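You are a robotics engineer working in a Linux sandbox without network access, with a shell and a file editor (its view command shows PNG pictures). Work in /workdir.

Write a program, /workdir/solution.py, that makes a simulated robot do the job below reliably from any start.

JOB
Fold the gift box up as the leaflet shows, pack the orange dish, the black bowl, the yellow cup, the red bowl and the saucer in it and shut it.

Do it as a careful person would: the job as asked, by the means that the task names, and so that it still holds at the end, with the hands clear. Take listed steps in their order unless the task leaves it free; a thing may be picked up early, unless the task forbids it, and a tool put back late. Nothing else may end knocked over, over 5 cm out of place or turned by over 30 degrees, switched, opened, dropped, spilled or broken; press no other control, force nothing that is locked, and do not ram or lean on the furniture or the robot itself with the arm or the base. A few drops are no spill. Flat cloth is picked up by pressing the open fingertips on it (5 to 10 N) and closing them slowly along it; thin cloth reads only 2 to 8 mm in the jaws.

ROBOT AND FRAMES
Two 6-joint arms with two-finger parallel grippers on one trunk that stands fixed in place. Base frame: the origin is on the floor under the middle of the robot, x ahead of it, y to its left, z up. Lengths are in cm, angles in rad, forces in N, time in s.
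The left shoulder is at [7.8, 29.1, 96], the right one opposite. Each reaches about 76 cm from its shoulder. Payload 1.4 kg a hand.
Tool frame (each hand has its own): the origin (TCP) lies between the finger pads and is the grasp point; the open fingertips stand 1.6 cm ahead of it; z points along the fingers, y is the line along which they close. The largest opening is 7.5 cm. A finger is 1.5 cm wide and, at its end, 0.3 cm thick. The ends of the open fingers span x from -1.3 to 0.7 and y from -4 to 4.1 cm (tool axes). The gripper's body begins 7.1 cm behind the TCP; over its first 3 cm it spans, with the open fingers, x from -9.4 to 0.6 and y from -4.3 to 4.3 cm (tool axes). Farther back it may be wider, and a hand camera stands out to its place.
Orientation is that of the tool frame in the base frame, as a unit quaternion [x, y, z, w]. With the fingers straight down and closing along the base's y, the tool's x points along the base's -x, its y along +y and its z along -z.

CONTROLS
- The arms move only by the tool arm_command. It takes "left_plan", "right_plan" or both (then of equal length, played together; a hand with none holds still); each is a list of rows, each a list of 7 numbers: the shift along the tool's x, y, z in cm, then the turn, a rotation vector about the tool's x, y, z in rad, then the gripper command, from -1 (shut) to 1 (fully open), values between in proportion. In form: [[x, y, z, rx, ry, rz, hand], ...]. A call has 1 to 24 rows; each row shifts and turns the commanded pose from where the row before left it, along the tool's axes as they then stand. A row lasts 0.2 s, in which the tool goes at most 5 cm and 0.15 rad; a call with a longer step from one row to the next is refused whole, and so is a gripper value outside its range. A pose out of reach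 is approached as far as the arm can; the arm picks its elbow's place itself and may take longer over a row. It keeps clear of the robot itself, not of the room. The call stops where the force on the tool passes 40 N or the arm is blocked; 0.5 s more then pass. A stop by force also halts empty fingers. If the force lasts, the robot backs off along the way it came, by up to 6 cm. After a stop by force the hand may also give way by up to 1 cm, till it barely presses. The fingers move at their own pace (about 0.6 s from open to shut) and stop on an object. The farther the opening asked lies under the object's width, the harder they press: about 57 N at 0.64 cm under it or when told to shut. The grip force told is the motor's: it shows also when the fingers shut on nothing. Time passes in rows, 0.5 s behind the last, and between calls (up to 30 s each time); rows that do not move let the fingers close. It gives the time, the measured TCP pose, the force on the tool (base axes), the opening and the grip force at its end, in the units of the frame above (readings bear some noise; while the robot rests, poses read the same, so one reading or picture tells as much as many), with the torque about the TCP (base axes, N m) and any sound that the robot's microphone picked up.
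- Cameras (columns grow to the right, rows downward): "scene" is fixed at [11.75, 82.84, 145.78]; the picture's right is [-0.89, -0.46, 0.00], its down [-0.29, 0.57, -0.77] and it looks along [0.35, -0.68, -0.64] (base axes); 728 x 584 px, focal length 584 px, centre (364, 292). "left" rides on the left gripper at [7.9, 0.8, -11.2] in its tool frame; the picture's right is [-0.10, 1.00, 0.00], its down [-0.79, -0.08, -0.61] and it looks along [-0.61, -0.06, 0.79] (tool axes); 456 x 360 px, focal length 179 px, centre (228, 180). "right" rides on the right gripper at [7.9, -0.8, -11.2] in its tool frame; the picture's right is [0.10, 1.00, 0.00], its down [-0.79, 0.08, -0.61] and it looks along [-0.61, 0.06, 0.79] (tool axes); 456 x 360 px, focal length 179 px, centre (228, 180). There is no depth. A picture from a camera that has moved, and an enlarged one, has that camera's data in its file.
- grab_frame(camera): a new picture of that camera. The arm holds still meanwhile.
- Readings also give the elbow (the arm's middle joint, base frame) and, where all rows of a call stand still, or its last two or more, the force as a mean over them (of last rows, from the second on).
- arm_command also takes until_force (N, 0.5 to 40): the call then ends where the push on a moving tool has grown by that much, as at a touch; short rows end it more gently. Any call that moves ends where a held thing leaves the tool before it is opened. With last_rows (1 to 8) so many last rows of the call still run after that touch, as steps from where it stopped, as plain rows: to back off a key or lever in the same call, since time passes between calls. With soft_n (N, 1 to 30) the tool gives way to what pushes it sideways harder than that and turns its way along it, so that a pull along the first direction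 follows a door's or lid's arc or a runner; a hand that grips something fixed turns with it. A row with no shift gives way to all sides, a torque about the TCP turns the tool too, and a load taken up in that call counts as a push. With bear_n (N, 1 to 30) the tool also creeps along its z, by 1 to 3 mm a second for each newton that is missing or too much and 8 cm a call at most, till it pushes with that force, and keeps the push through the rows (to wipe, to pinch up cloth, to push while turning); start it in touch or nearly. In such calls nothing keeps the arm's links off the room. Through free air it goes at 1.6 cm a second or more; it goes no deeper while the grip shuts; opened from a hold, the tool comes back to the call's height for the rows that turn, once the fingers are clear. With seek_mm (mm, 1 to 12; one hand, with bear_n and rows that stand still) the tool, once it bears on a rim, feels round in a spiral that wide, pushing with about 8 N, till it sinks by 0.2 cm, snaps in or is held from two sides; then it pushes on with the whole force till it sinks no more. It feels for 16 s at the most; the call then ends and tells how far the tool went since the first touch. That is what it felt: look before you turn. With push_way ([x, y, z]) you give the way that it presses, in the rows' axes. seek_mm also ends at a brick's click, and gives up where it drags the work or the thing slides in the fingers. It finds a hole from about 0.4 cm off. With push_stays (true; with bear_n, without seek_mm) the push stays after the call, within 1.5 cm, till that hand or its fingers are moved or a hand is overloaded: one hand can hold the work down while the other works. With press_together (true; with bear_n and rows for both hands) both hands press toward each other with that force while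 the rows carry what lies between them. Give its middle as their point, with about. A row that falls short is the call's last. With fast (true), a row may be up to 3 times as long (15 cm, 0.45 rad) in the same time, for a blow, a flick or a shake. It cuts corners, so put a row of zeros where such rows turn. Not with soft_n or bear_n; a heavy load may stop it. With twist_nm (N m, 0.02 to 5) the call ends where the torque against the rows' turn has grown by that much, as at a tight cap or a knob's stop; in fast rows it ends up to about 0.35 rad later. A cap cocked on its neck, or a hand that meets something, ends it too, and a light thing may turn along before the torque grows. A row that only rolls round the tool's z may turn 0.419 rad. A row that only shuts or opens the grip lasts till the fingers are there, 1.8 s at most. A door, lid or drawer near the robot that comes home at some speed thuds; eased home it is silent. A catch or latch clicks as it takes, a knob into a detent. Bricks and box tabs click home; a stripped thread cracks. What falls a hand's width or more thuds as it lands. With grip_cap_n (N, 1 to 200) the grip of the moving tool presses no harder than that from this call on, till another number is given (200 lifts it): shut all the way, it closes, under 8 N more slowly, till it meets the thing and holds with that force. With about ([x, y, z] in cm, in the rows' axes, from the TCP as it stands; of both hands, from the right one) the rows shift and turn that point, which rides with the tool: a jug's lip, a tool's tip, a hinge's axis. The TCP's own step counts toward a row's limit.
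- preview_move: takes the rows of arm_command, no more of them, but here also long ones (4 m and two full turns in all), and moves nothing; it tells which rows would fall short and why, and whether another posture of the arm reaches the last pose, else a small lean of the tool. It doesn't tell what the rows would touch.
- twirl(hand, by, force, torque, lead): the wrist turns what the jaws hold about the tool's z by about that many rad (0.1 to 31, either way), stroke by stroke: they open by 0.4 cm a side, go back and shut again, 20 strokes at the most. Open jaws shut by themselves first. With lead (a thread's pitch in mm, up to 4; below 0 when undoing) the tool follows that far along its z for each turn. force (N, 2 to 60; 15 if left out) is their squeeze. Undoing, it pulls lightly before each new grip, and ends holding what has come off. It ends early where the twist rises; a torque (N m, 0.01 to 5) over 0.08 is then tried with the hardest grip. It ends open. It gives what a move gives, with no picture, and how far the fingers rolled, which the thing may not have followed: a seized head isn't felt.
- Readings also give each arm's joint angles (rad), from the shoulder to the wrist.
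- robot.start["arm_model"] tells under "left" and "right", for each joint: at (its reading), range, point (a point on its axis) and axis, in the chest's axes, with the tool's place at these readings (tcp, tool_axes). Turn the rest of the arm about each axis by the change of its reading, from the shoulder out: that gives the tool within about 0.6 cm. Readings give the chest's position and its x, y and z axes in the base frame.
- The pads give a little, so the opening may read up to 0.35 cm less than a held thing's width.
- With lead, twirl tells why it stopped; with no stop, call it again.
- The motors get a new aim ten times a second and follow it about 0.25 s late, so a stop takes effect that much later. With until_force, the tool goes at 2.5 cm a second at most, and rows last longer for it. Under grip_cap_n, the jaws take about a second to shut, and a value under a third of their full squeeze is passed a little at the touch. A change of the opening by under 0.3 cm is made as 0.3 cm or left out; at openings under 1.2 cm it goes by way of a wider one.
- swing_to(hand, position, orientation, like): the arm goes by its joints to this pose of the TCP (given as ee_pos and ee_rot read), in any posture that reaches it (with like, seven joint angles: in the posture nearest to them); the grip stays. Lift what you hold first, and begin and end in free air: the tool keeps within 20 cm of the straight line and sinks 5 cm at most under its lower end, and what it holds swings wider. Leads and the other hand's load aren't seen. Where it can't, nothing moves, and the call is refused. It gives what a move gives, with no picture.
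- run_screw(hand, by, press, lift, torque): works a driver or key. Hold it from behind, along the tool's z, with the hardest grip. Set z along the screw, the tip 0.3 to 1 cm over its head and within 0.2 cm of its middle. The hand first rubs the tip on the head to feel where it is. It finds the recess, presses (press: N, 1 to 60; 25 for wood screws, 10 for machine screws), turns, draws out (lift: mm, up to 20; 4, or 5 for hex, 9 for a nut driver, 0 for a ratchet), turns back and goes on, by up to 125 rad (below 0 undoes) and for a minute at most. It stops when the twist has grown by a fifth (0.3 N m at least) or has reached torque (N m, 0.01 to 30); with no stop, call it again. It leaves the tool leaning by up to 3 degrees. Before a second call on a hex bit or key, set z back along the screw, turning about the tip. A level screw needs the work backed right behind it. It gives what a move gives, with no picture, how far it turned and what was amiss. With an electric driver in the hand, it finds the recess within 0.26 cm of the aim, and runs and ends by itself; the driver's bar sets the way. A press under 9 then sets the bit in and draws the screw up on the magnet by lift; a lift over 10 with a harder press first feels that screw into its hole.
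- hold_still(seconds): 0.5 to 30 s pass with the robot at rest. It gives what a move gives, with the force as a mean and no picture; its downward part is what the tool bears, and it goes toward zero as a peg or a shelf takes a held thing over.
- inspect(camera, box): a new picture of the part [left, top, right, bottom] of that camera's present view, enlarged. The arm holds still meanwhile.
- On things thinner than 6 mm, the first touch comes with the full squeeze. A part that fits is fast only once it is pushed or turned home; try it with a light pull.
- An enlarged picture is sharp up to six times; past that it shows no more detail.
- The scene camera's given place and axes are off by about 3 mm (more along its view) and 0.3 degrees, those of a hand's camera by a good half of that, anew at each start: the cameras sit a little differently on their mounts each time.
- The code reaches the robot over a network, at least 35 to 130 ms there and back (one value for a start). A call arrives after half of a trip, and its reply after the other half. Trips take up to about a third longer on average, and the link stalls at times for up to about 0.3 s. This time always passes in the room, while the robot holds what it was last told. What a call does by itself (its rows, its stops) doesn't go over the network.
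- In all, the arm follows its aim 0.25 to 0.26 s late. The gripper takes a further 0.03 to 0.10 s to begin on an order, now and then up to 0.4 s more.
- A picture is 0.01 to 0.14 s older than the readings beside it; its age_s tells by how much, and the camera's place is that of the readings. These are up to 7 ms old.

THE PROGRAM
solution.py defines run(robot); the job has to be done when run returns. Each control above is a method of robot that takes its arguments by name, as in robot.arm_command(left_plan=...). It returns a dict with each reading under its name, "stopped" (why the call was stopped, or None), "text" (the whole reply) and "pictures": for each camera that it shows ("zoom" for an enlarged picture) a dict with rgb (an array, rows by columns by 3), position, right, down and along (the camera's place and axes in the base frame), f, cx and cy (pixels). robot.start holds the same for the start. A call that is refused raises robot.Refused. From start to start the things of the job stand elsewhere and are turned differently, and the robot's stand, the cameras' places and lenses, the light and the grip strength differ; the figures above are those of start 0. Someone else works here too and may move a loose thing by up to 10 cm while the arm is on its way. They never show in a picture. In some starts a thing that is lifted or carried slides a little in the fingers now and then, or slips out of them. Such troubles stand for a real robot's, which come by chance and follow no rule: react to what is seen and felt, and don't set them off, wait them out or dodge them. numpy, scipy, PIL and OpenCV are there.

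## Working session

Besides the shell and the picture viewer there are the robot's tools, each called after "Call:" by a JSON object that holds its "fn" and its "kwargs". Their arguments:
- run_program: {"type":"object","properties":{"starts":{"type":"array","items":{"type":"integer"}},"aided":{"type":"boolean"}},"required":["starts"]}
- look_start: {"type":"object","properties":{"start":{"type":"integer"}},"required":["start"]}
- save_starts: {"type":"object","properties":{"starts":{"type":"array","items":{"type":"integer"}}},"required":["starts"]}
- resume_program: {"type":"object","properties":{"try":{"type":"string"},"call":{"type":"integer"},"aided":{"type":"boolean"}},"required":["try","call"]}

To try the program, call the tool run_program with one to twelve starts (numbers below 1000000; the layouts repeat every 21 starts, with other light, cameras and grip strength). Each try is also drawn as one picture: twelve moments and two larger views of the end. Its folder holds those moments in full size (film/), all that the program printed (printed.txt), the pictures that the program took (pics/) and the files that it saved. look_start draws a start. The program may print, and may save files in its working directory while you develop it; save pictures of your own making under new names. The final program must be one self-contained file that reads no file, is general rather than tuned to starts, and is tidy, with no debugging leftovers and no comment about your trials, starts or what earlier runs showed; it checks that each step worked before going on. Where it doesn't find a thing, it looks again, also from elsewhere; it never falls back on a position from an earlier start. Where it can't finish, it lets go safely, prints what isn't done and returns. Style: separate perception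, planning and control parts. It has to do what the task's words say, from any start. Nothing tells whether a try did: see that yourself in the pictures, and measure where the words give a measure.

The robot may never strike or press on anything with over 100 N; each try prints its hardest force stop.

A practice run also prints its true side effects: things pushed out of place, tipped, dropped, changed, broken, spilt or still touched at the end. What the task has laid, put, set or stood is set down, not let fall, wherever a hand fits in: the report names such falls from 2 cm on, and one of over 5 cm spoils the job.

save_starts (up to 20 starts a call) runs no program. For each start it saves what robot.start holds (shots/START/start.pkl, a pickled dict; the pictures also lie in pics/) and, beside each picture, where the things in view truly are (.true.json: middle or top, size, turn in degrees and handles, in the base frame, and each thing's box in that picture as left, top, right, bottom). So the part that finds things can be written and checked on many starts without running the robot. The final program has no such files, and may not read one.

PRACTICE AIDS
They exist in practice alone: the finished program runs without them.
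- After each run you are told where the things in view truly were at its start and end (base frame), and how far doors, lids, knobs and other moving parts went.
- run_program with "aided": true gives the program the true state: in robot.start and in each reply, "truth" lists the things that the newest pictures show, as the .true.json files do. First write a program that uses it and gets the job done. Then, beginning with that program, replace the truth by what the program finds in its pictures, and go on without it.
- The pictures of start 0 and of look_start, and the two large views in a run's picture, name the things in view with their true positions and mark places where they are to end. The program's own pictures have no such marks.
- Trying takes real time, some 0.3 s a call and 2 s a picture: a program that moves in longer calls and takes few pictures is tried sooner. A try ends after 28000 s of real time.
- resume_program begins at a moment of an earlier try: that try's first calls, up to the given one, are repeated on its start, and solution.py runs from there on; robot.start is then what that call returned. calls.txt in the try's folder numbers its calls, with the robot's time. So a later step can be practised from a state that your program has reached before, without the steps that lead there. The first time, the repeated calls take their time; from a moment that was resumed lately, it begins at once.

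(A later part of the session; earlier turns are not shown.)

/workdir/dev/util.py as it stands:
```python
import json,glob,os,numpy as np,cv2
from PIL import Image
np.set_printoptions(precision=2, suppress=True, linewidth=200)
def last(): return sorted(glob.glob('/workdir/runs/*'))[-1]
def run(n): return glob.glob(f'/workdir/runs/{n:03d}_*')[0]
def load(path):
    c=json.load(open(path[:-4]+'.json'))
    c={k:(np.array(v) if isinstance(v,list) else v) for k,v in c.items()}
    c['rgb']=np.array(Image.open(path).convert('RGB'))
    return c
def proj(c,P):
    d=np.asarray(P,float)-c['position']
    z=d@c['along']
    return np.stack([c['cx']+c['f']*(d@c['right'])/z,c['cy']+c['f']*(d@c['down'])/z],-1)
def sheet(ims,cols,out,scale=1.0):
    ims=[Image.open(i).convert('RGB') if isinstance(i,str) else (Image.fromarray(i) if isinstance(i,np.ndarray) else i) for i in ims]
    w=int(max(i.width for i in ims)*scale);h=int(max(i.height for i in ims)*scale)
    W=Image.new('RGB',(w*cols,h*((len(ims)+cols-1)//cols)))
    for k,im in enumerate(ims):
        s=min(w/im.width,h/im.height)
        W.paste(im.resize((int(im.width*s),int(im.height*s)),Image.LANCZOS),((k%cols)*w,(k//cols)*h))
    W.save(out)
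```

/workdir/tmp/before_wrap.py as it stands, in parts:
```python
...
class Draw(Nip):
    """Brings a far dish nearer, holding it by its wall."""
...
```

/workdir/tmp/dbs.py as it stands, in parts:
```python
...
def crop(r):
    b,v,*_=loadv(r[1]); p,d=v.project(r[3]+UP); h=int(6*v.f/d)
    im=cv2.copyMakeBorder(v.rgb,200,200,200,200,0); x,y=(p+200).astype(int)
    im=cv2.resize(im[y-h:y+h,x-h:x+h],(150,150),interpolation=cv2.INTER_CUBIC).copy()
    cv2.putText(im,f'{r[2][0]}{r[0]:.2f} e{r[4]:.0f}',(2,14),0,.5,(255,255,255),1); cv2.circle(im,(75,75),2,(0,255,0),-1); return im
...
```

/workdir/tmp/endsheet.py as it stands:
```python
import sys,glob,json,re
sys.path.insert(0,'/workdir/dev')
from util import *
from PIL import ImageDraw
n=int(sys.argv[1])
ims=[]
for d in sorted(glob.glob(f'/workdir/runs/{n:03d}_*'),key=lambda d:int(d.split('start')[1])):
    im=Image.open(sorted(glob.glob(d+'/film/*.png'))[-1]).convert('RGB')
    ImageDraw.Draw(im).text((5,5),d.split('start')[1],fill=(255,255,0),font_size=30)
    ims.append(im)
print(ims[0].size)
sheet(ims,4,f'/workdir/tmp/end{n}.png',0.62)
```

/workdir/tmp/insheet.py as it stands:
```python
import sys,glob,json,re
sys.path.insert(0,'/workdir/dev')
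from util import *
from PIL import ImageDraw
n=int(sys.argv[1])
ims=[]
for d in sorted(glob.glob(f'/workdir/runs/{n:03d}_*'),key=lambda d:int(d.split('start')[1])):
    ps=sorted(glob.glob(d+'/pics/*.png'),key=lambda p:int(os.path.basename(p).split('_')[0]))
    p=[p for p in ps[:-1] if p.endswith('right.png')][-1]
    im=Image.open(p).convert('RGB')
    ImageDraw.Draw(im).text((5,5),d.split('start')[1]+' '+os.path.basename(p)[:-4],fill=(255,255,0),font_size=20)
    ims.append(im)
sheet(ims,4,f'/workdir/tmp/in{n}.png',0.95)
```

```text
truly, at the start (base frame, cm): gift box middle [41.8, -14.6, 74.1], turned -4.0 degrees; orange dish middle [28.5, -40.2, 74.9], turned -94.0 degrees; gift box inside top [41.8, -14.5, 74.3], turned -4.0 degrees; black bowl middle [37.1, -46.5, 75.0], turned -145.0 degrees; yellow cup middle [53.4, -38.6, 75.1], turned 91.0 degrees; red bowl middle [23.5, 6.7, 75.0], turned -155.0 degrees; saucer middle [53.0, 27.8, 74.8], turned 16.0 degrees; gift box left lid wing middle [33.5, 8.2, 74.1], turned to 0.0 degrees (shut 90.0, open 0.0); gift box left back ear middle [31.8, -2.8, 74.1], turned to 0.0 degrees (shut 90.0, open 0.0); gift box lid middle [43.2, 7.2, 74.1], turned to 0.0 degrees (shut 90.0, open 0.0); gift box back wall middle [42.5, -3.4, 74.1], turned to -0.0 degrees (shut 90.0, open 0.0); gift box left front ear middle [30.5, -25.2, 74.1], turned to -0.0 degrees (shut 90.0, open 0.0); gift box left side middle [31.1, -14.0, 74.1], turned to -0.0 degrees (shut 90.0, open 0.0); gift box front wall middle [41.1, -25.9, 74.1], turned to -0.0 degrees (shut 90.0, open 0.0); gift box wall top middle [41.0, -28.7, 74.1], turned to -0.0 degrees (shut 90.0, open 0.0); gift box lid flap middle [43.8, 17.5, 74.1], turned to 0.0 degrees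 (shut 90.0, open 0.0)
truly, at the end (base frame, cm): gift box middle [37.7, 4.8, 74.1], turned 0.0 degrees; orange dish middle [33.7, 9.1, 75.2], turned 179.0 degrees; gift box inside top [37.7, 4.9, 74.3], turned 0.0 degrees; red bowl middle [41.3, 9.3, 75.3], turned -154.0 degrees; saucer middle [37.8, 5.0, 75.1], turned -119.0 degrees; gift box left back ear middle [32.4, 13.1, 76.7], turned to 89.4 degrees (shut 90.0, open 0.0); gift box back wall middle [37.7, 13.5, 76.7], turned to 87.6 degrees (shut 90.0, open 0.0); gift box right back ear middle [43.1, 13.1, 76.7], turned to 89.4 degrees (shut 90.0, open 0.0)
truly, parts that move: gift box left lid wing turns from 90 (shut) to 0 (open) degrees: 0 at the start, 0 to 168.7 on the way, 99.5 at the end; gift box left back ear turns from 90 (shut) to 0 (open) degrees: 0 at the start, -19.2 to 149.1 on the way, 89.4 at the end; gift box lid turns from 90 (shut) to 0 (open) degrees: 0 at the start, -1.1 to 93.1 on the way, 92.6 at the end; gift box back wall turns from 90 (shut) to 0 (open) degrees: -0 at the start, -0.9 to 90.2 on the way, 87.6 at the end; gift box left front ear turns from 90 (shut) to 0 (open) degrees: -0 at the start, -18.9 to 146.6 on the way, 89.6 at the end; gift box left side turns from 90 (shut) to 0 (open) degrees: -0 at the start, -0 to 144.8 on the way, 89.6 at the end; gift box front wall turns from 90 (shut) to 0 (open) degrees: -0 at the start, -0.2 to 90.5 on the way, 89.4 at the end; gift box wall top turns from 90 (shut) to 0 (open) degrees: -0 at the start, -0 to 103.9 on the way, 88.2 at the end
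prise the near wing: stopped in row 6 (left hand): the force on the tool passed its limit at 40 N (the readings are from after the stop); the commanded pose is now the measured one
The box is folded, packed and shut.

start 144: the program ran to its end; ended at 1473 s after 645 calls; force stops 2, the hardest at 40 N; side effects: none; picture: runs/099_start144/film.png
truly, at the start (base frame, cm): gift box middle [51.8, 2.6, 74.1], turned 25.0 degrees; orange dish middle [36.8, -24.2, 74.9], turned -56.0 degrees; gift box inside top [51.7, 2.7, 74.3], turned 25.0 degrees; black bowl middle [47.6, -36.3, 75.0], turned -155.0 degrees; yellow cup middle [69.4, -21.4, 75.1], turned 77.0 degrees; red bowl middle [44.4, 44.8, 75.0], turned -105.0 degrees; saucer middle [52.5, 40.9, 74.8], turned -20.0 degrees; gift box left side middle [42.1, -2.0, 74.1], turned to -0.0 degrees (shut 90.0, open 0.0); gift box left front ear middle [46.9, -12.2, 74.1], turned to -0.0 degrees (shut 90.0, open 0.0); gift box left back ear middle [37.3, 8.1, 74.1], turned to 0.0 degrees (shut 90.0, open 0.0); gift box lid flap middle [38.1, 31.7, 74.1], turned to 0.0 degrees (shut 90.0, open 0.0); gift box front wall middle [56.5, -7.6, 74.1], turned to -0.0 degrees (shut 90.0, open 0.0); gift box wall top middle [57.8, -10.2, 74.1], turned to -0.0 degrees (shut 90.0, open 0.0); gift box back wall middle [47.0, 12.7, 74.1], turned to -0.0 degrees (shut 90.0, open 0.0); gift box inner wall middle [59.0, -12.8, 74.1], turned to -0.0 degrees (shut 90.0, open 0.0); gift box left lid wing middle [33.6, 18.6, 74.1], turned to 0.0 degrees (shut 90.0, open 0.0)
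truly, at the end (base frame, cm): gift box middle [43.9, 0.3, 74.1], turned 1.0 degrees; orange dish middle [40.4, 4.9, 75.2], turned -132.0 degrees; gift box inside top [43.9, 0.5, 74.3], turned 1.0 degrees; black bowl middle [47.2, -3.4, 75.3], turned -20.0 degrees; yellow cup middle [47.7, 5.2, 75.4], turned 76.0 degrees; gift box left front ear middle [38.8, -8.1, 76.7], turned to 89.6 degrees (shut 90.0, open 0.0); gift box back wall middle [43.8, 9.1, 76.7], turned to 87.5 degrees (shut 90.0, open 0.0); gift box wall top middle [44.0, -8.0, 79.3], turned to 86.4 degrees (shut 90.0, open 0.0)
truly, parts that move: gift box left side turns from 90 (shut) to 0 (open) degrees: -0 at the start, -0 to 147 on the way, 89.6 at the end; gift box left front ear turns from 90 (shut) to 0 (open) degrees: -0 at the start, -24.6 to 146.8 on the way, 89.6 at the end; gift box left back ear turns from 90 (shut) to 0 (open) degrees: 0 at the start, -25 to 146.8 on the way, 89.4 at the end; gift box lid flap turns from 90 (shut) to 0 (open) degrees: 0 at the start, 0 to 129.8 on the way, 87.4 at the end; gift box front wall turns from 90 (shut) to 0 (open) degrees: -0 at the start, -0.3 to 90.5 on the way, 89.4 at the end; gift box wall top turns from 90 (shut) to 0 (open) degrees: -0 at the start, -0 to 99.7 on the way, 86.4 at the end; gift box back wall turns from 90 (shut) to 0 (open) degrees: -0 at the start, -1.9 to 88 on the way, 87.5 at the end; gift box inner wall turns from 90 (shut) to 0 (open) degrees: -0 at the start, -1.1 to 105.3 on the way, 92.7 at the end
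prise the near wing: stopped in row 14 (left hand): the force on the tool passed its limit at 40 N (the readings are from after the stop); the commanded pose is now the measured one
prise the far wing: stopped in row 16 (left hand): the force on the tool passed its limit at 40 N (the readings are from after the stop); the commanded pose is now the measured one
The box is folded, packed and shut.

start 150: the program ran to its end; ended at 1520 s after 688 calls; force stops 1, the hardest at 40 N; side effects: none; picture: runs/099_start150/film.png
truly, at the start (base frame, cm): gift box middle [51.2, -5.4, 74.1], turned 6.0 degrees; orange dish middle [52.8, -40.8, 74.9], turned -31.0 degrees; gift box inside top [51.1, -5.3, 74.3], turned 6.0 degrees; black bowl middle [50.3, -32.0, 75.0], turned -169.0 degrees; yellow cup middle [30.9, -13.8, 75.1], turned 87.0 degrees; red bowl middle [32.6, 15.7, 75.0], turned 92.0 degrees; saucer middle [62.0, 33.7, 74.8], turned 16.0 degrees; gift box left back ear middle [39.4, 4.7, 74.1], turned to 0.0 degrees (shut 90.0, open 0.0); gift box left lid wing middle [39.4, 15.8, 74.1], turned to 0.0 degrees (shut 90.0, open 0.0); gift box left side middle [40.5, -6.5, 74.1], turned to -0.0 degrees (shut 90.0, open 0.0); gift box left front ear middle [41.6, -17.7, 74.1], turned to -0.0 degrees (shut 90.0, open 0.0); gift box back wall middle [50.1, 5.7, 74.1], turned to -0.0 degrees (shut 90.0, open 0.0); gift box lid middle [49.0, 16.4, 74.1], turned to 0.0 degrees (shut 90.0, open 0.0); gift box front wall middle [52.3, -16.6, 74.1], turned to -0.0 degrees (shut 90.0, open 0.0); gift box wall top middle [52.5, -19.5, 74.1], turned to -0.0 degrees (shut 90.0, open 0.0); gift box inner wall middle [52.8, -22.3, 74.1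], turned to -0.0 degrees (shut 90.0, open 0.0)
truly, at the end (base frame, cm): gift box middle [39.9, 0.9, 74.1], turned 0.0 degrees; orange dish middle [36.0, 6.1, 75.2], turned -136.0 degrees; gift box inside top [39.9, 1.1, 74.3], turned 0.0 degrees; black bowl middle [43.2, -3.0, 75.3], turned -32.0 degrees; yellow cup middle [36.4, -2.9, 75.4], turned 104.0 degrees; gift box left back ear middle [34.6, 9.3, 76.7], turned to 89.4 degrees (shut 90.0, open 0.0); gift box back wall middle [39.9, 9.7, 76.7], turned to 87.5 degrees (shut 90.0, open 0.0); gift box wall top middle [39.9, -7.4, 79.3], turned to 86.4 degrees (shut 90.0, open 0.0); gift box left front ear middle [34.7, -7.4, 76.7], turned to 89.6 degrees (shut 90.0, open 0.0); gift box front wall middle [39.9, -7.8, 76.7], turned to 89.4 degrees (shut 90.0, open 0.0)
truly, parts that move: gift box left back ear turns from 90 (shut) to 0 (open) degrees: 0 at the start, -12.1 to 146.8 on the way, 89.4 at the end; gift box left lid wing turns from 90 (shut) to 0 (open) degrees: 0 at the start, 0 to 159.5 on the way, 94.1 at the end; gift box left side turns from 90 (shut) to 0 (open) degrees: -0 at the start, -0 to 141.9 on the way, 89.6 at the end; gift box left front ear turns from 90 (shut) to 0 (open) degrees: -0 at the start, -11.9 to 147.1 on the way, 89.6 at the end; gift box back wall turns from 90 (shut) to 0 (open) degrees: -0 at the start, -0.9 to 87.5 on the way, 87.5 at the end; gift box lid turns from 90 (shut) to 0 (open) degrees: 0 at the start, -1 to 92.7 on the way, 92.5 at the end; gift box front wall turns from 90 (shut) to 0 (open) degrees: -0 at the start, -0.3 to 90.5 on the way, 89.4 at the end; gift box wall top turns from 90 (shut) to 0 (open) degrees: -0 at the start, -0 to 96.9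 on the way, 86.4 at the end
flatten the far side: stopped in row 21 (right hand): the force on the tool passed its limit at 40 N (the readings are from after the stop); the commanded pose is now the measured one
pack the yellow cup: the yellow cup isn't where it was
The box is folded, packed and shut.

start 153: the program ran to its end; ended at 1603 s after 716 calls; force stops 1, the hardest at 40 N; side effects: none; picture: runs/099_start153/film.png
truly, at the start (base frame, cm): gift box middle [49.6, -12.3, 74.1], turned 6.0 degrees; orange dish middle [48.2, -51.4, 74.9], turned 179.0 degrees; black bowl middle [56.9, -45.1, 75.0], turned 69.0 degrees; yellow cup middle [36.5, -35.9, 75.1], turned 105.0 degrees; red bowl middle [28.5, 8.3, 75.0], turned -114.0 degrees; saucer middle [48.0, 30.5, 74.8], turned 84.0 degrees; gift box left front ear middle [40.2, -24.7, 74.1], turned to -0.0 degrees (shut 90.0, open 0.0); gift box left back ear middle [37.8, -2.4, 74.1], turned to 0.0 degrees (shut 90.0, open 0.0); gift box left lid wing middle [37.6, 8.7, 74.1], turned to 0.0 degrees (shut 90.0, open 0.0); gift box left side middle [39.0, -13.5, 74.1], turned to -0.0 degrees (shut 90.0, open 0.0); gift box front wall middle [50.8, -23.5, 74.1], turned to -0.0 degrees (shut 90.0, open 0.0); gift box wall top middle [51.1, -26.4, 74.1], turned to -0.0 degrees (shut 90.0, open 0.0); gift box inner wall middle [51.5, -29.2, 74.1], turned to -0.0 degrees (shut 90.0, open 0.0); gift box lid middle [47.3, 9.5, 74.1], turned to 0.0 degrees (shut 90.0, open 0.0); gift box back wall middle [48.4, -1.2, 74.1], turned to -0.0 degrees (shut 90.0, open 0.0); gift box lid flap middle [46.2, 19.6, 74.1], turned to 0.0 degrees (shut 90.0, open 0.0)
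truly, at the end (base frame, cm): gift box middle [41.3, 0.7, 74.1], turned 2.0 degrees; orange dish middle [37.3, 5.3, 75.2], turned 102.0 degrees; gift box inside top [41.3, 0.9, 74.3], turned 2.0 degrees; red bowl middle [45.2, 6.1, 75.3], turned 66.0 degrees; saucer middle [41.7, 2.1, 75.1], turned -35.0 degrees; gift box left back ear middle [35.7, 8.9, 76.7], turned to 89.4 degrees (shut 90.0, open 0.0); gift box back wall middle [41.0, 9.5, 76.7], turned to 87.6 degrees (shut 90.0, open 0.0); gift box left front ear middle [36.3, -7.8, 76.7], turned to 89.6 degrees (shut 90.0, open 0.0); gift box wall top middle [41.6, -7.6, 79.3], turned to 84.3 degrees (shut 90.0, open 0.0)
truly, parts that move: gift box left front ear turns from 90 (shut) to 0 (open) degrees: -0 at the start, -11.4 to 147.1 on the way, 89.6 at the end; gift box left back ear turns from 90 (shut) to 0 (open) degrees: 0 at the start, -11.6 to 147.4 on the way, 89.4 at the end; gift box left lid wing turns from 90 (shut) to 0 (open) degrees: 0 at the start, 0 to 167.1 on the way, 98.8 at the end; gift box left side turns from 90 (shut) to 0 (open) degrees: -0 at the start, -0 to 141.7 on the way, 89.6 at the end; gift box front wall turns from 90 (shut) to 0 (open) degrees: -0 at the start, -0.2 to 90.5 on the way, 89.5 at the end; gift box wall top turns from 90 (shut) to 0 (open) degrees: -0 at the start, -0 to 96.2 on the way, 84.3 at the end; gift box inner wall turns from 90 (shut) to 0 (open) degrees: -0 at the start, -0.2 to 101.9 on the way, 94.9 at the end; gift box lid turns from 90 (shut) to 0 (open) degrees: 0 at the start, -1.4 to 93.1 on the way, 92.7 at the end
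bend the near side: stopped in row 2 (right hand): the force on the tool passed its limit at 40 N (the readings are from after the stop); the commanded pose is now the measured one
tuck the inner wall: it has landed on an ear
The box is folded, packed and shut.

start 158: the program ran to its end; ended at 1828 s after 828 calls; force stops 0; side effects: none; picture: runs/099_start158/film.png
truly, at the start (base frame, cm): gift box middle [51.8, -9.2, 74.1], turned 19.0 degrees; orange dish middle [48.4, -34.7, 74.9], turned 5.0 degrees; gift box inside top [51.7, -9.0, 74.3], turned 19.0 degrees; black bowl middle [72.3, -36.2, 75.0], turned 138.0 degrees; yellow cup middle [60.5, -34.8, 75.1], turned 158.0 degrees; red bowl middle [57.8, 27.0, 75.0], turned 52.0 degrees; saucer middle [75.0, 30.9, 74.8], turned 150.0 degrees; gift box lid flap middle [41.5, 21.3, 74.1], turned to 0.0 degrees (shut 90.0, open 0.0); gift box left front ear middle [45.3, -23.2, 74.1], turned to -0.0 degrees (shut 90.0, open 0.0); gift box left lid wing middle [35.5, 8.8, 74.1], turned to 0.0 degrees (shut 90.0, open 0.0); gift box lid middle [44.8, 11.6, 74.1], turned to 0.0 degrees (shut 90.0, open 0.0); gift box right lid wing middle [53.9, 15.0, 74.1], turned to 0.0 degrees (shut 90.0, open 0.0)
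truly, at the end (base frame, cm): gift box middle [46.8, -1.2, 74.1], turned 10.0 degrees; orange dish middle [44.2, -5.8, 75.2], turned 46.0 degrees; gift box inside top [46.8, -1.0, 74.3], turned 10.0 degrees; black bowl middle [51.4, -4.7, 75.3], turned -175.0 degrees; yellow cup middle [41.7, 2.2, 75.4], turned -102.0 degrees; red bowl middle [50.1, 5.2, 75.3], turned -90.0 degrees; saucer middle [47.0, 0.0, 75.1], turned 85.0 degrees; gift box left front ear middle [43.1, -10.3, 76.7], turned to 89.6 degrees (shut 90.0, open 0.0)
truly, parts that move: gift box lid flap turns from 90 (shut) to 0 (open) degrees: 0 at the start, 0 to 122.8 on the way, 86.4 at the end; gift box left front ear turns from 90 (shut) to 0 (open) degrees: -0 at the start, -9.8 to 147.3 on the way, 89.6 at the end; gift box left lid wing turns from 90 (shut) to 0 (open) degrees: 0 at the start, 0 to 160.5 on the way, 93.9 at the end; gift box lid turns from 90 (shut) to 0 (open) degrees: 0 at the start, -7.6 to 93.4 on the way, 93.4 at the end; gift box right lid wing turns from 90 (shut) to 0 (open) degrees: 0 at the start, 0 to 161.5 on the way, 95.2 at the end; gift box left side turns from 90 (shut) to 0 (open) degrees: -0 at the start, -0 to 139.3 on the way, 89.7 at the end; gift box left back ear turns from 90 (shut) to 0 (open) degrees: 0 at the start, -9.8 to 148.4 on the way, 89.4 at the end; gift box front wall turns from 90 (shut) to 0 (open) degrees: -0 at the start, -0.3 to 90.6 on the way, 89.4 at the end
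park the red bowl: stopped in row 7 (left hand): the held thing left the tool; the commanded pose is now the measured one
The box is folded, packed and shut.

start 159: the program ran to its end; ended at 1492 s after 659 calls; force stops 0; side effects: none; picture: runs/099_start159/film.png
truly, at the start (base frame, cm): gift box middle [29.0, -5.3, 74.1], turned -2.0 degrees; orange dish middle [53.2, -29.3, 74.9], turned 68.0 degrees; gift box inside top [29.0, -5.2, 74.3], turned -2.0 degrees; black bowl middle [50.5, -42.7, 75.0], turned -93.0 degrees; yellow cup middle [29.2, -35.4, 75.1], turned -56.0 degrees; red bowl middle [24.3, 41.3, 75.0], turned -146.0 degrees; saucer middle [43.3, 30.5, 74.8], turned -75.0 degrees; gift box inner wall middle [28.5, -22.3, 74.1], turned to -0.0 degrees (shut 90.0, open 0.0); gift box wall top middle [28.6, -19.5, 74.1], turned to -0.0 degrees (shut 90.0, open 0.0); gift box front wall middle [28.6, -16.6, 74.1], turned to -0.0 degrees (shut 90.0, open 0.0); gift box right front ear middle [39.3, -16.9, 74.1], turned to -0.0 degrees (shut 90.0, open 0.0); gift box back wall middle [29.3, 5.9, 74.1], turned to -0.0 degrees (shut 90.0, open 0.0); gift box left back ear middle [18.6, 6.2, 74.1], turned to 0.0 degrees (shut 90.0, open 0.0); gift box left front ear middle [17.9, -16.3, 74.1], turned to -0.0 degrees (shut 90.0, open 0.0); gift box lid middle [29.7, 16.6, 74.1], turned to 0.0 degrees (shut 90.0, open 0.0); gift box right side middle [39.7, -5.7, 74.1], turned to -0.0 degrees (shut 90.0, open 0.0)
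truly, at the end (base frame, cm): gift box middle [34.9, -6.9, 74.1], turned -8.0 degrees; orange dish middle [32.1, -1.8, 75.2], turned -80.0 degrees; gift box inside top [35.0, -6.7, 74.3], turned -8.0 degrees; saucer middle [34.9, -7.0, 75.1], turned -164.0 degrees; gift box wall top middle [33.8, -15.2, 79.3], turned to 82.1 degrees (shut 90.0, open 0.0); gift box front wall middle [33.7, -15.5, 76.7], turned to 89.5 degrees (shut 90.0, open 0.0); gift box left front ear middle [28.6, -14.4, 76.7], turned to 89.6 degrees (shut 90.0, open 0.0); gift box inner wall middle [33.8, -14.8, 76.8], turned to 97.0 degrees (shut 90.0, open 0.0); gift box lid flap middle [33.9, -14.3, 77.4], turned to 87.9 degrees (shut 90.0, open 0.0); gift box lid middle [35.0, -6.2, 79.4], turned to 91.7 degrees (shut 90.0, open 0.0); gift box left lid wing middle [27.6, -5.5, 77.4], turned to 97.6 degrees (shut 90.0, open 0.0)
truly, parts that move: gift box inner wall turns from 90 (shut) to 0 (open) degrees: -0 at the start, -0 to 105.9 on the way, 97 at the end; gift box wall top turns from 90 (shut) to 0 (open) degrees: -0 at the start, -0 to 91.7 on the way, 82.1 at the end; gift box front wall turns from 90 (shut) to 0 (open) degrees: -0 at the start, -0.2 to 90.5 on the way, 89.5 at the end; gift box right front ear turns from 90 (shut) to 0 (open) degrees: -0 at the start, -10.7 to 145.6 on the way, 89.6 at the end; gift box back wall turns from 90 (shut) to 0 (open) degrees: -0 at the start, -7.7 to 90.6 on the way, 90.5 at the end; gift box left back ear turns from 90 (shut) to 0 (open) degrees: 0 at the start, -10.9 to 147.5 on the way, 85.7 at the end; gift box left front ear turns from 90 (shut) to 0 (open) degrees: -0 at the start, -11 to 147.7 on the way, 89.6 at the end;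 gift box lid turns from 90 (shut) to 0 (open) degrees: 0 at the start, -1 to 91.8 on the way, 91.7 at the end
The box is folded, packed and shut.
```

```bash
cd /workdir; python3 tmp/endsheet.py 99; python3 tmp/insheet.py 99
```

```text
(640, 400)
```

View /workdir/tmp/end99.png

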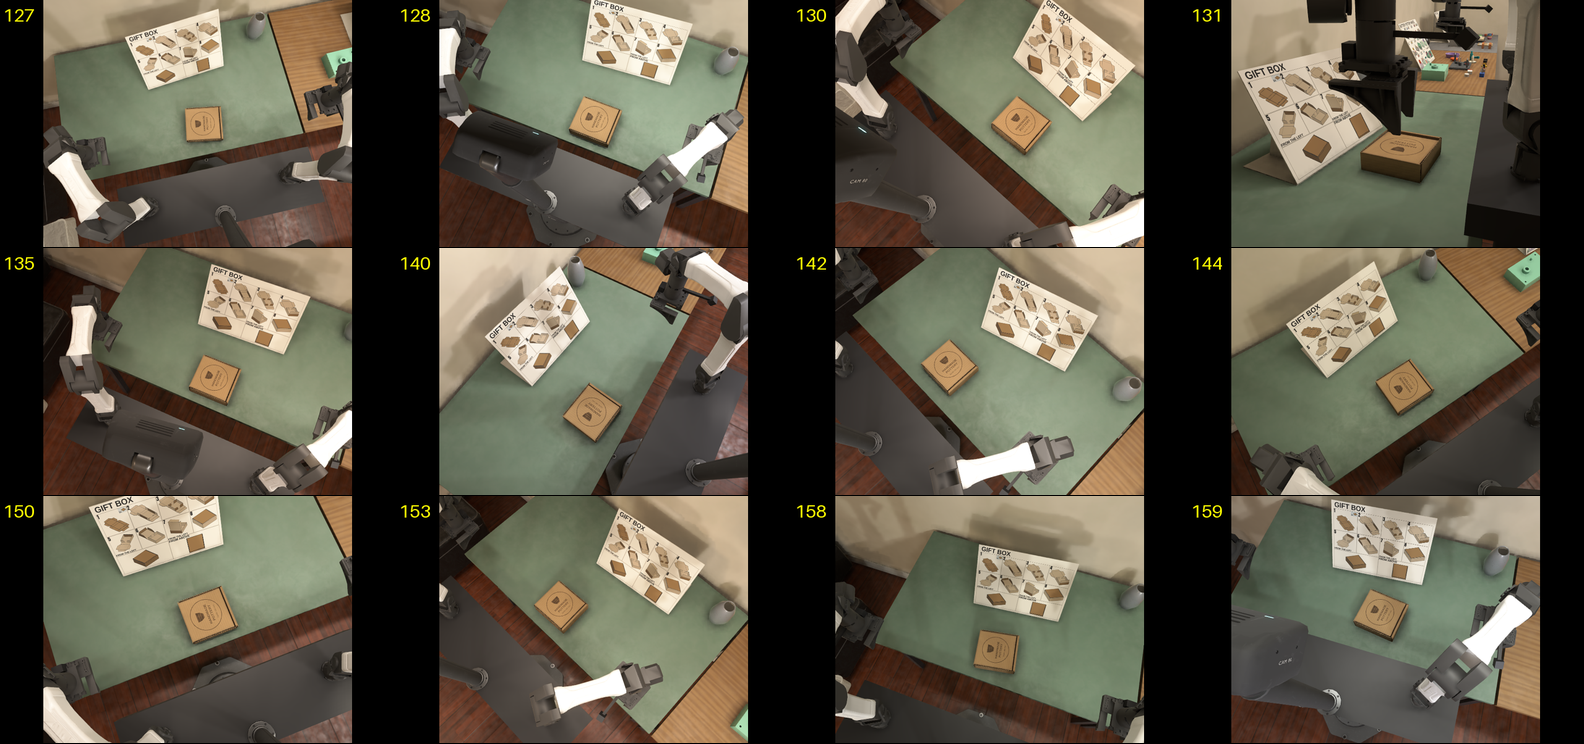

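View /workdir/tmp/in99.png

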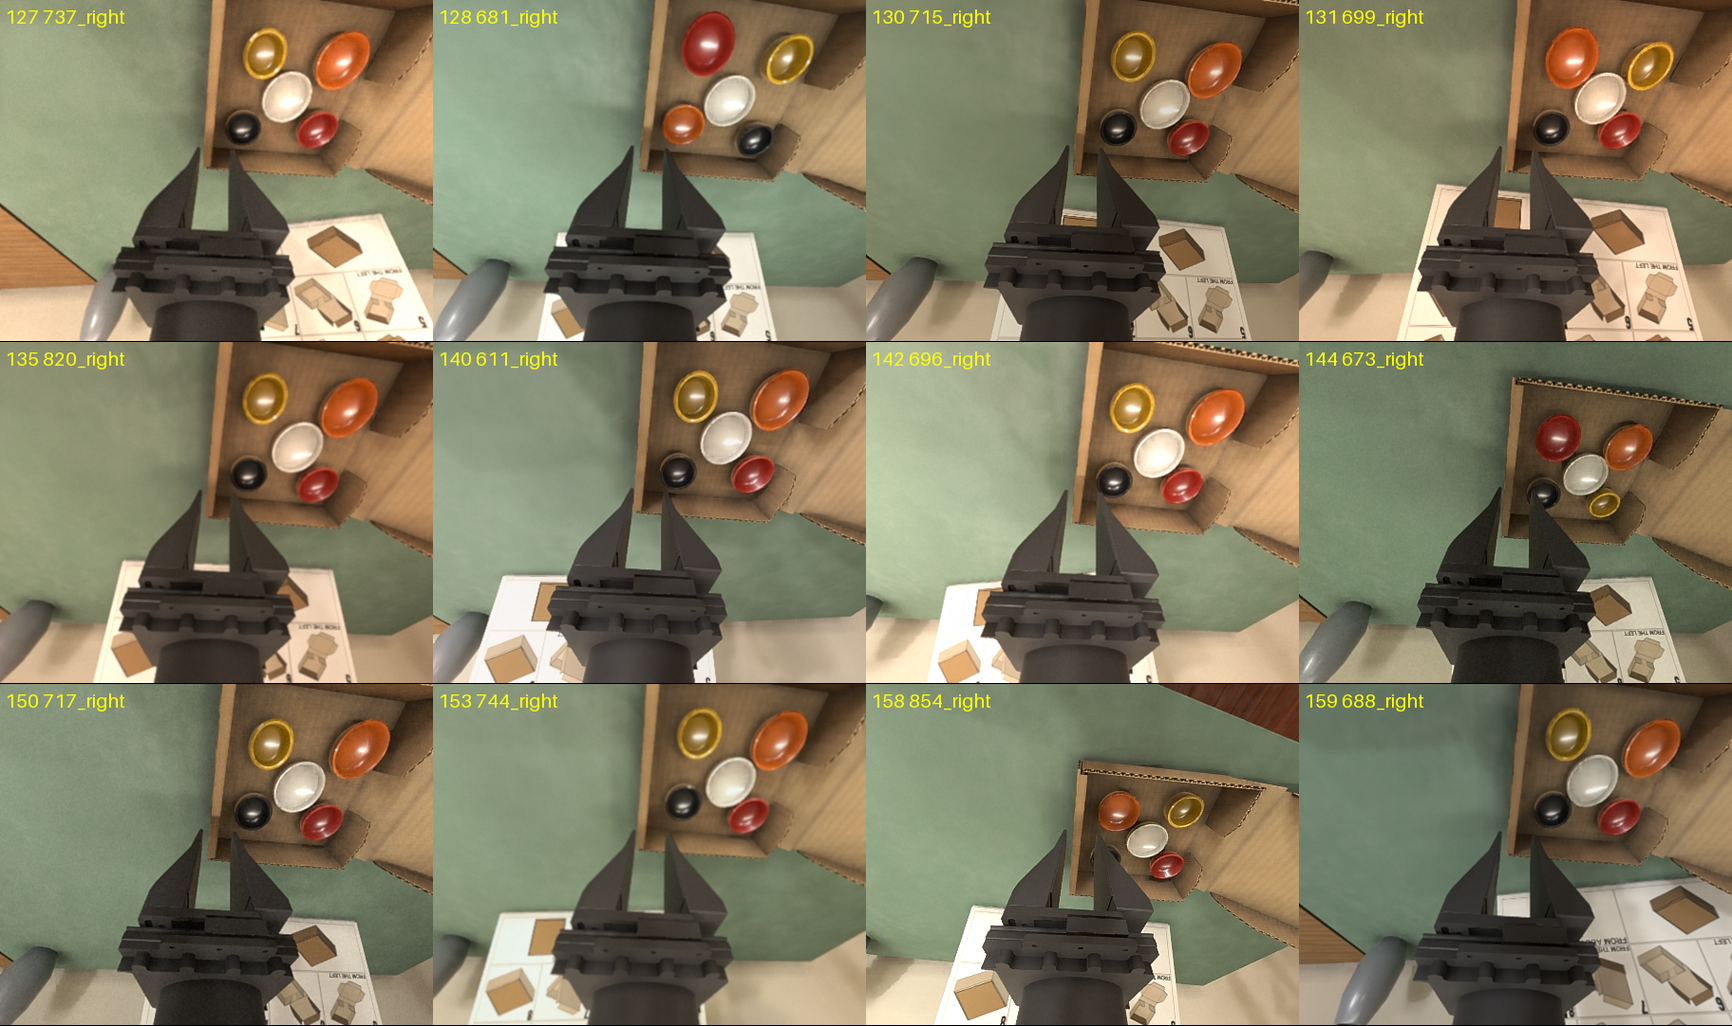

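```bash
cd /workdir && python3 - <<'E'
import sys
sys.path.insert(0,'/workdir/dev')
from util import *
from PIL import ImageDraw
ims=[]
for d in sorted(glob.glob('/workdir/runs/099_*')):
    p=sorted(glob.glob(d+'/pics/*.png'),key=lambda p:int(os.path.basename(p).split('_')[0]))[-1]
    im=Image.open(p).convert('RGB').crop((118,0,338,200)).resize((440,400),Image.LANCZOS); ImageDraw.Draw(im).text((5,5),d[-3:],fill=(255,255,0),font_size=24); ims.append(im)
sheet(ims,4,'/workdir/tmp/a.png',0.9)
E
grep -n -B8 -A8 'left the' runs/099_start158/calls.txt | head; sed -n 1,60p runs/099_start158/calls.txt | tr '\n' ';' | cut -c1-1500
```

```text
1 35.1 s arm_command;2 35.2 s grab_frame;3 36.6 s arm_command;4 37.4 s arm_command;5 38.2 s arm_command;6 40.0 s arm_command;7 41.6 s arm_command;8 43.5 s arm_command;9 47.8 s arm_command;10 49.2 s arm_command;11 53.8 s hold_still;12 58.0 s arm_command;13 58.1 s grab_frame;14 64.3 s arm_command;15 68.4 s arm_command;16 68.4 s grab_frame;17 69.6 s arm_command;18 72.0 s arm_command;19 75.7 s arm_command;20 75.7 s grab_frame;21 77.0 s arm_command;22 79.2 s arm_command;23 82.4 s arm_command;24 83.4 s arm_command;25 85.7 s arm_command;26 87.9 s arm_command;27 88.0 s grab_frame;28 92.0 s arm_command;29 94.2 s arm_command;30 94.2 s grab_frame;31 95.6 s arm_command;32 96.4 s arm_command;33 97.2 s arm_command;34 98.9 s arm_command;35 103.6 s arm_command;36 109.1 s hold_still;37 114.2 s arm_command;38 114.2 s grab_frame;39 117.8 s arm_command;40 117.9 s grab_frame;41 120.0 s arm_command;42 121.8 s arm_command;43 126.1 s arm_command;44 131.6 s hold_still;45 136.7 s arm_command;46 136.7 s grab_frame;47 137.7 s inspect;48 143.3 s arm_command;49 147.4 s arm_command;50 147.4 s grab_frame;51 148.8 s arm_command;52 149.6 s arm_command;53 150.6 s arm_command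;54 152.4 s arm_command;55 153.4 s arm_command;56 154.1 s arm_command;57 154.9 s arm_command;58 156.7 s arm_command;59 158.3 s arm_command;60 160.3 s arm_command;
```

View /workdir/tmp/a.png

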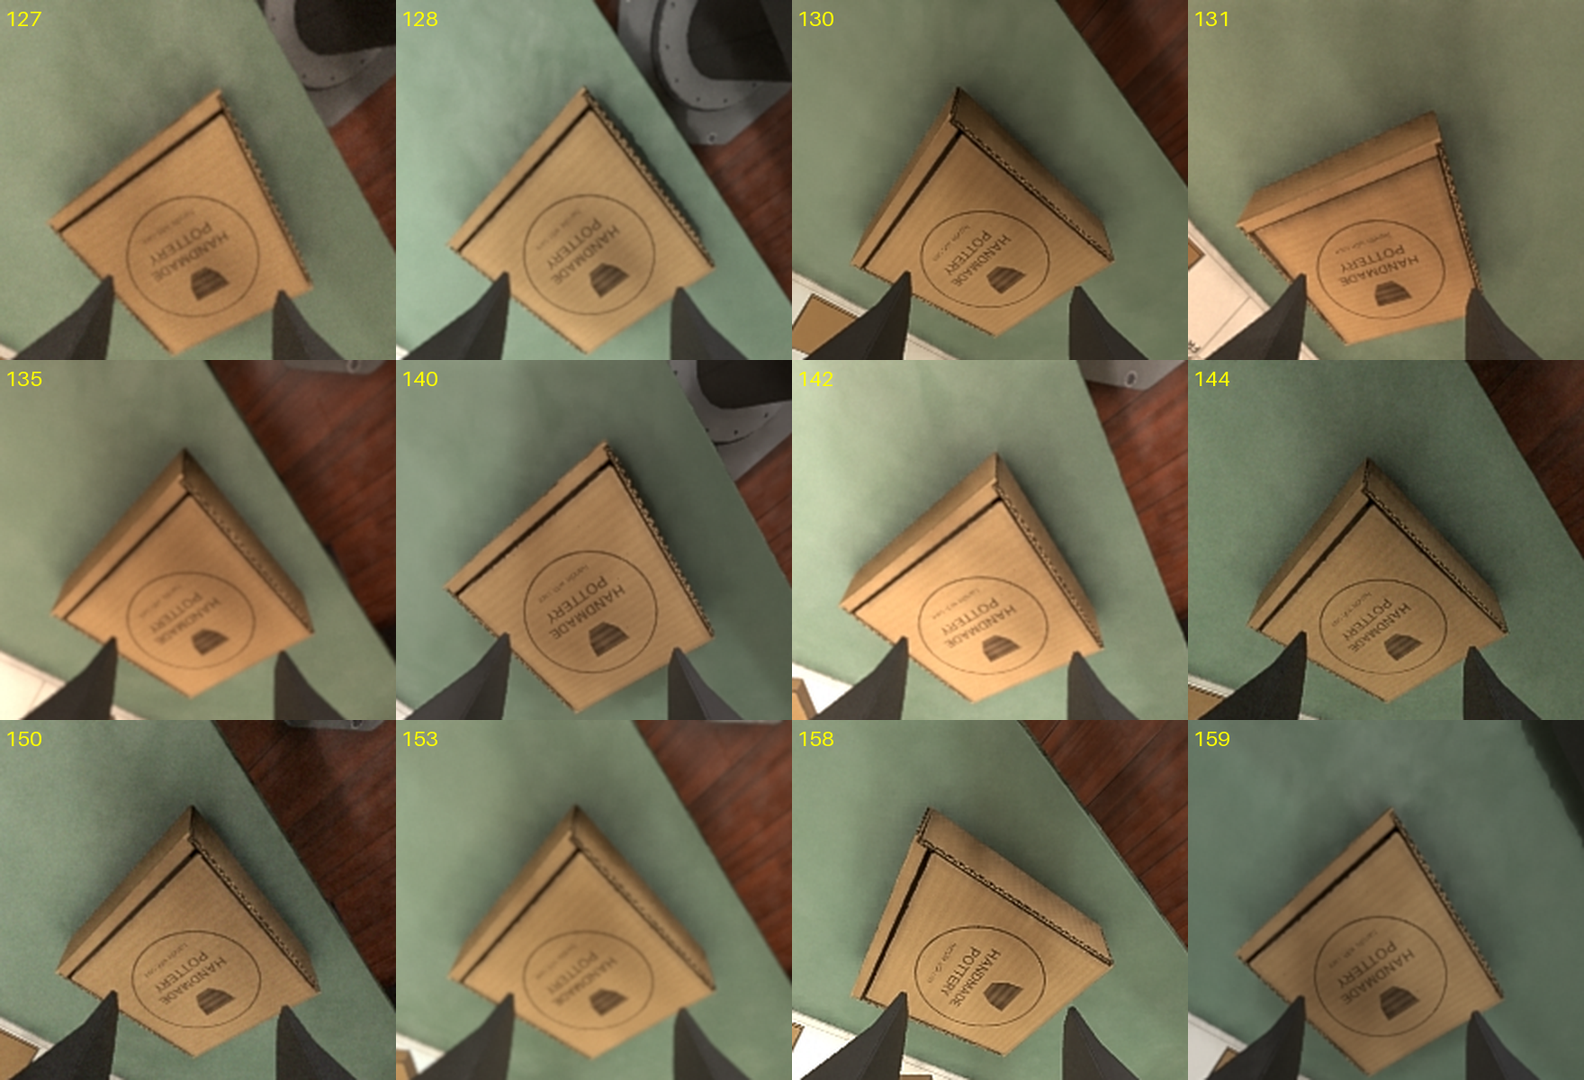

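```bash
cd /workdir && cmp solution.py runs/099_start159/solution.py && echo "same as tested"; grep -n -i -E '\bopen\(|pickle|imwrite|imread|truth|debug|TODO|trial|\bstart [0-9]|\brun [0-9]' solution.py; head -32 solution.py; cat runs/099_*/printed.txt | grep -c 'passed its limit'; grep -l 'passed its limit' runs/099_*/printed.txt | wc -l
```

```text
same as tested
"""Fold a mailer box from its flat blank, pack five dishes in it and shut it.

Parts: models (arm, hand, box), perception, planning, control and the job itself.
Lengths are in cm, forces in N and angles in rad unless a name or a comment says degrees.
"""
import contextlib
import copy
import itertools
import math
from collections import Counter

import cv2
import numpy as np
from scipy.ndimage import uniform_filter
from scipy.spatial import ConvexHull, cKDTree
from scipy.spatial.transform import Rotation

TABLE = 74.0
UP = np.array([0.0, 0.0, 1.0])
HANDS = {"left": 1.0, "right": -1.0}
OTHER = {"left": "right", "right": "left"}
DEG = math.pi / 180
SQUARE = math.pi / 2


class Failed(Exception):
    """The job can't be finished."""


class Setback(Exception):
    """A step has gone wrong and has to be planned anew."""

11
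9
```

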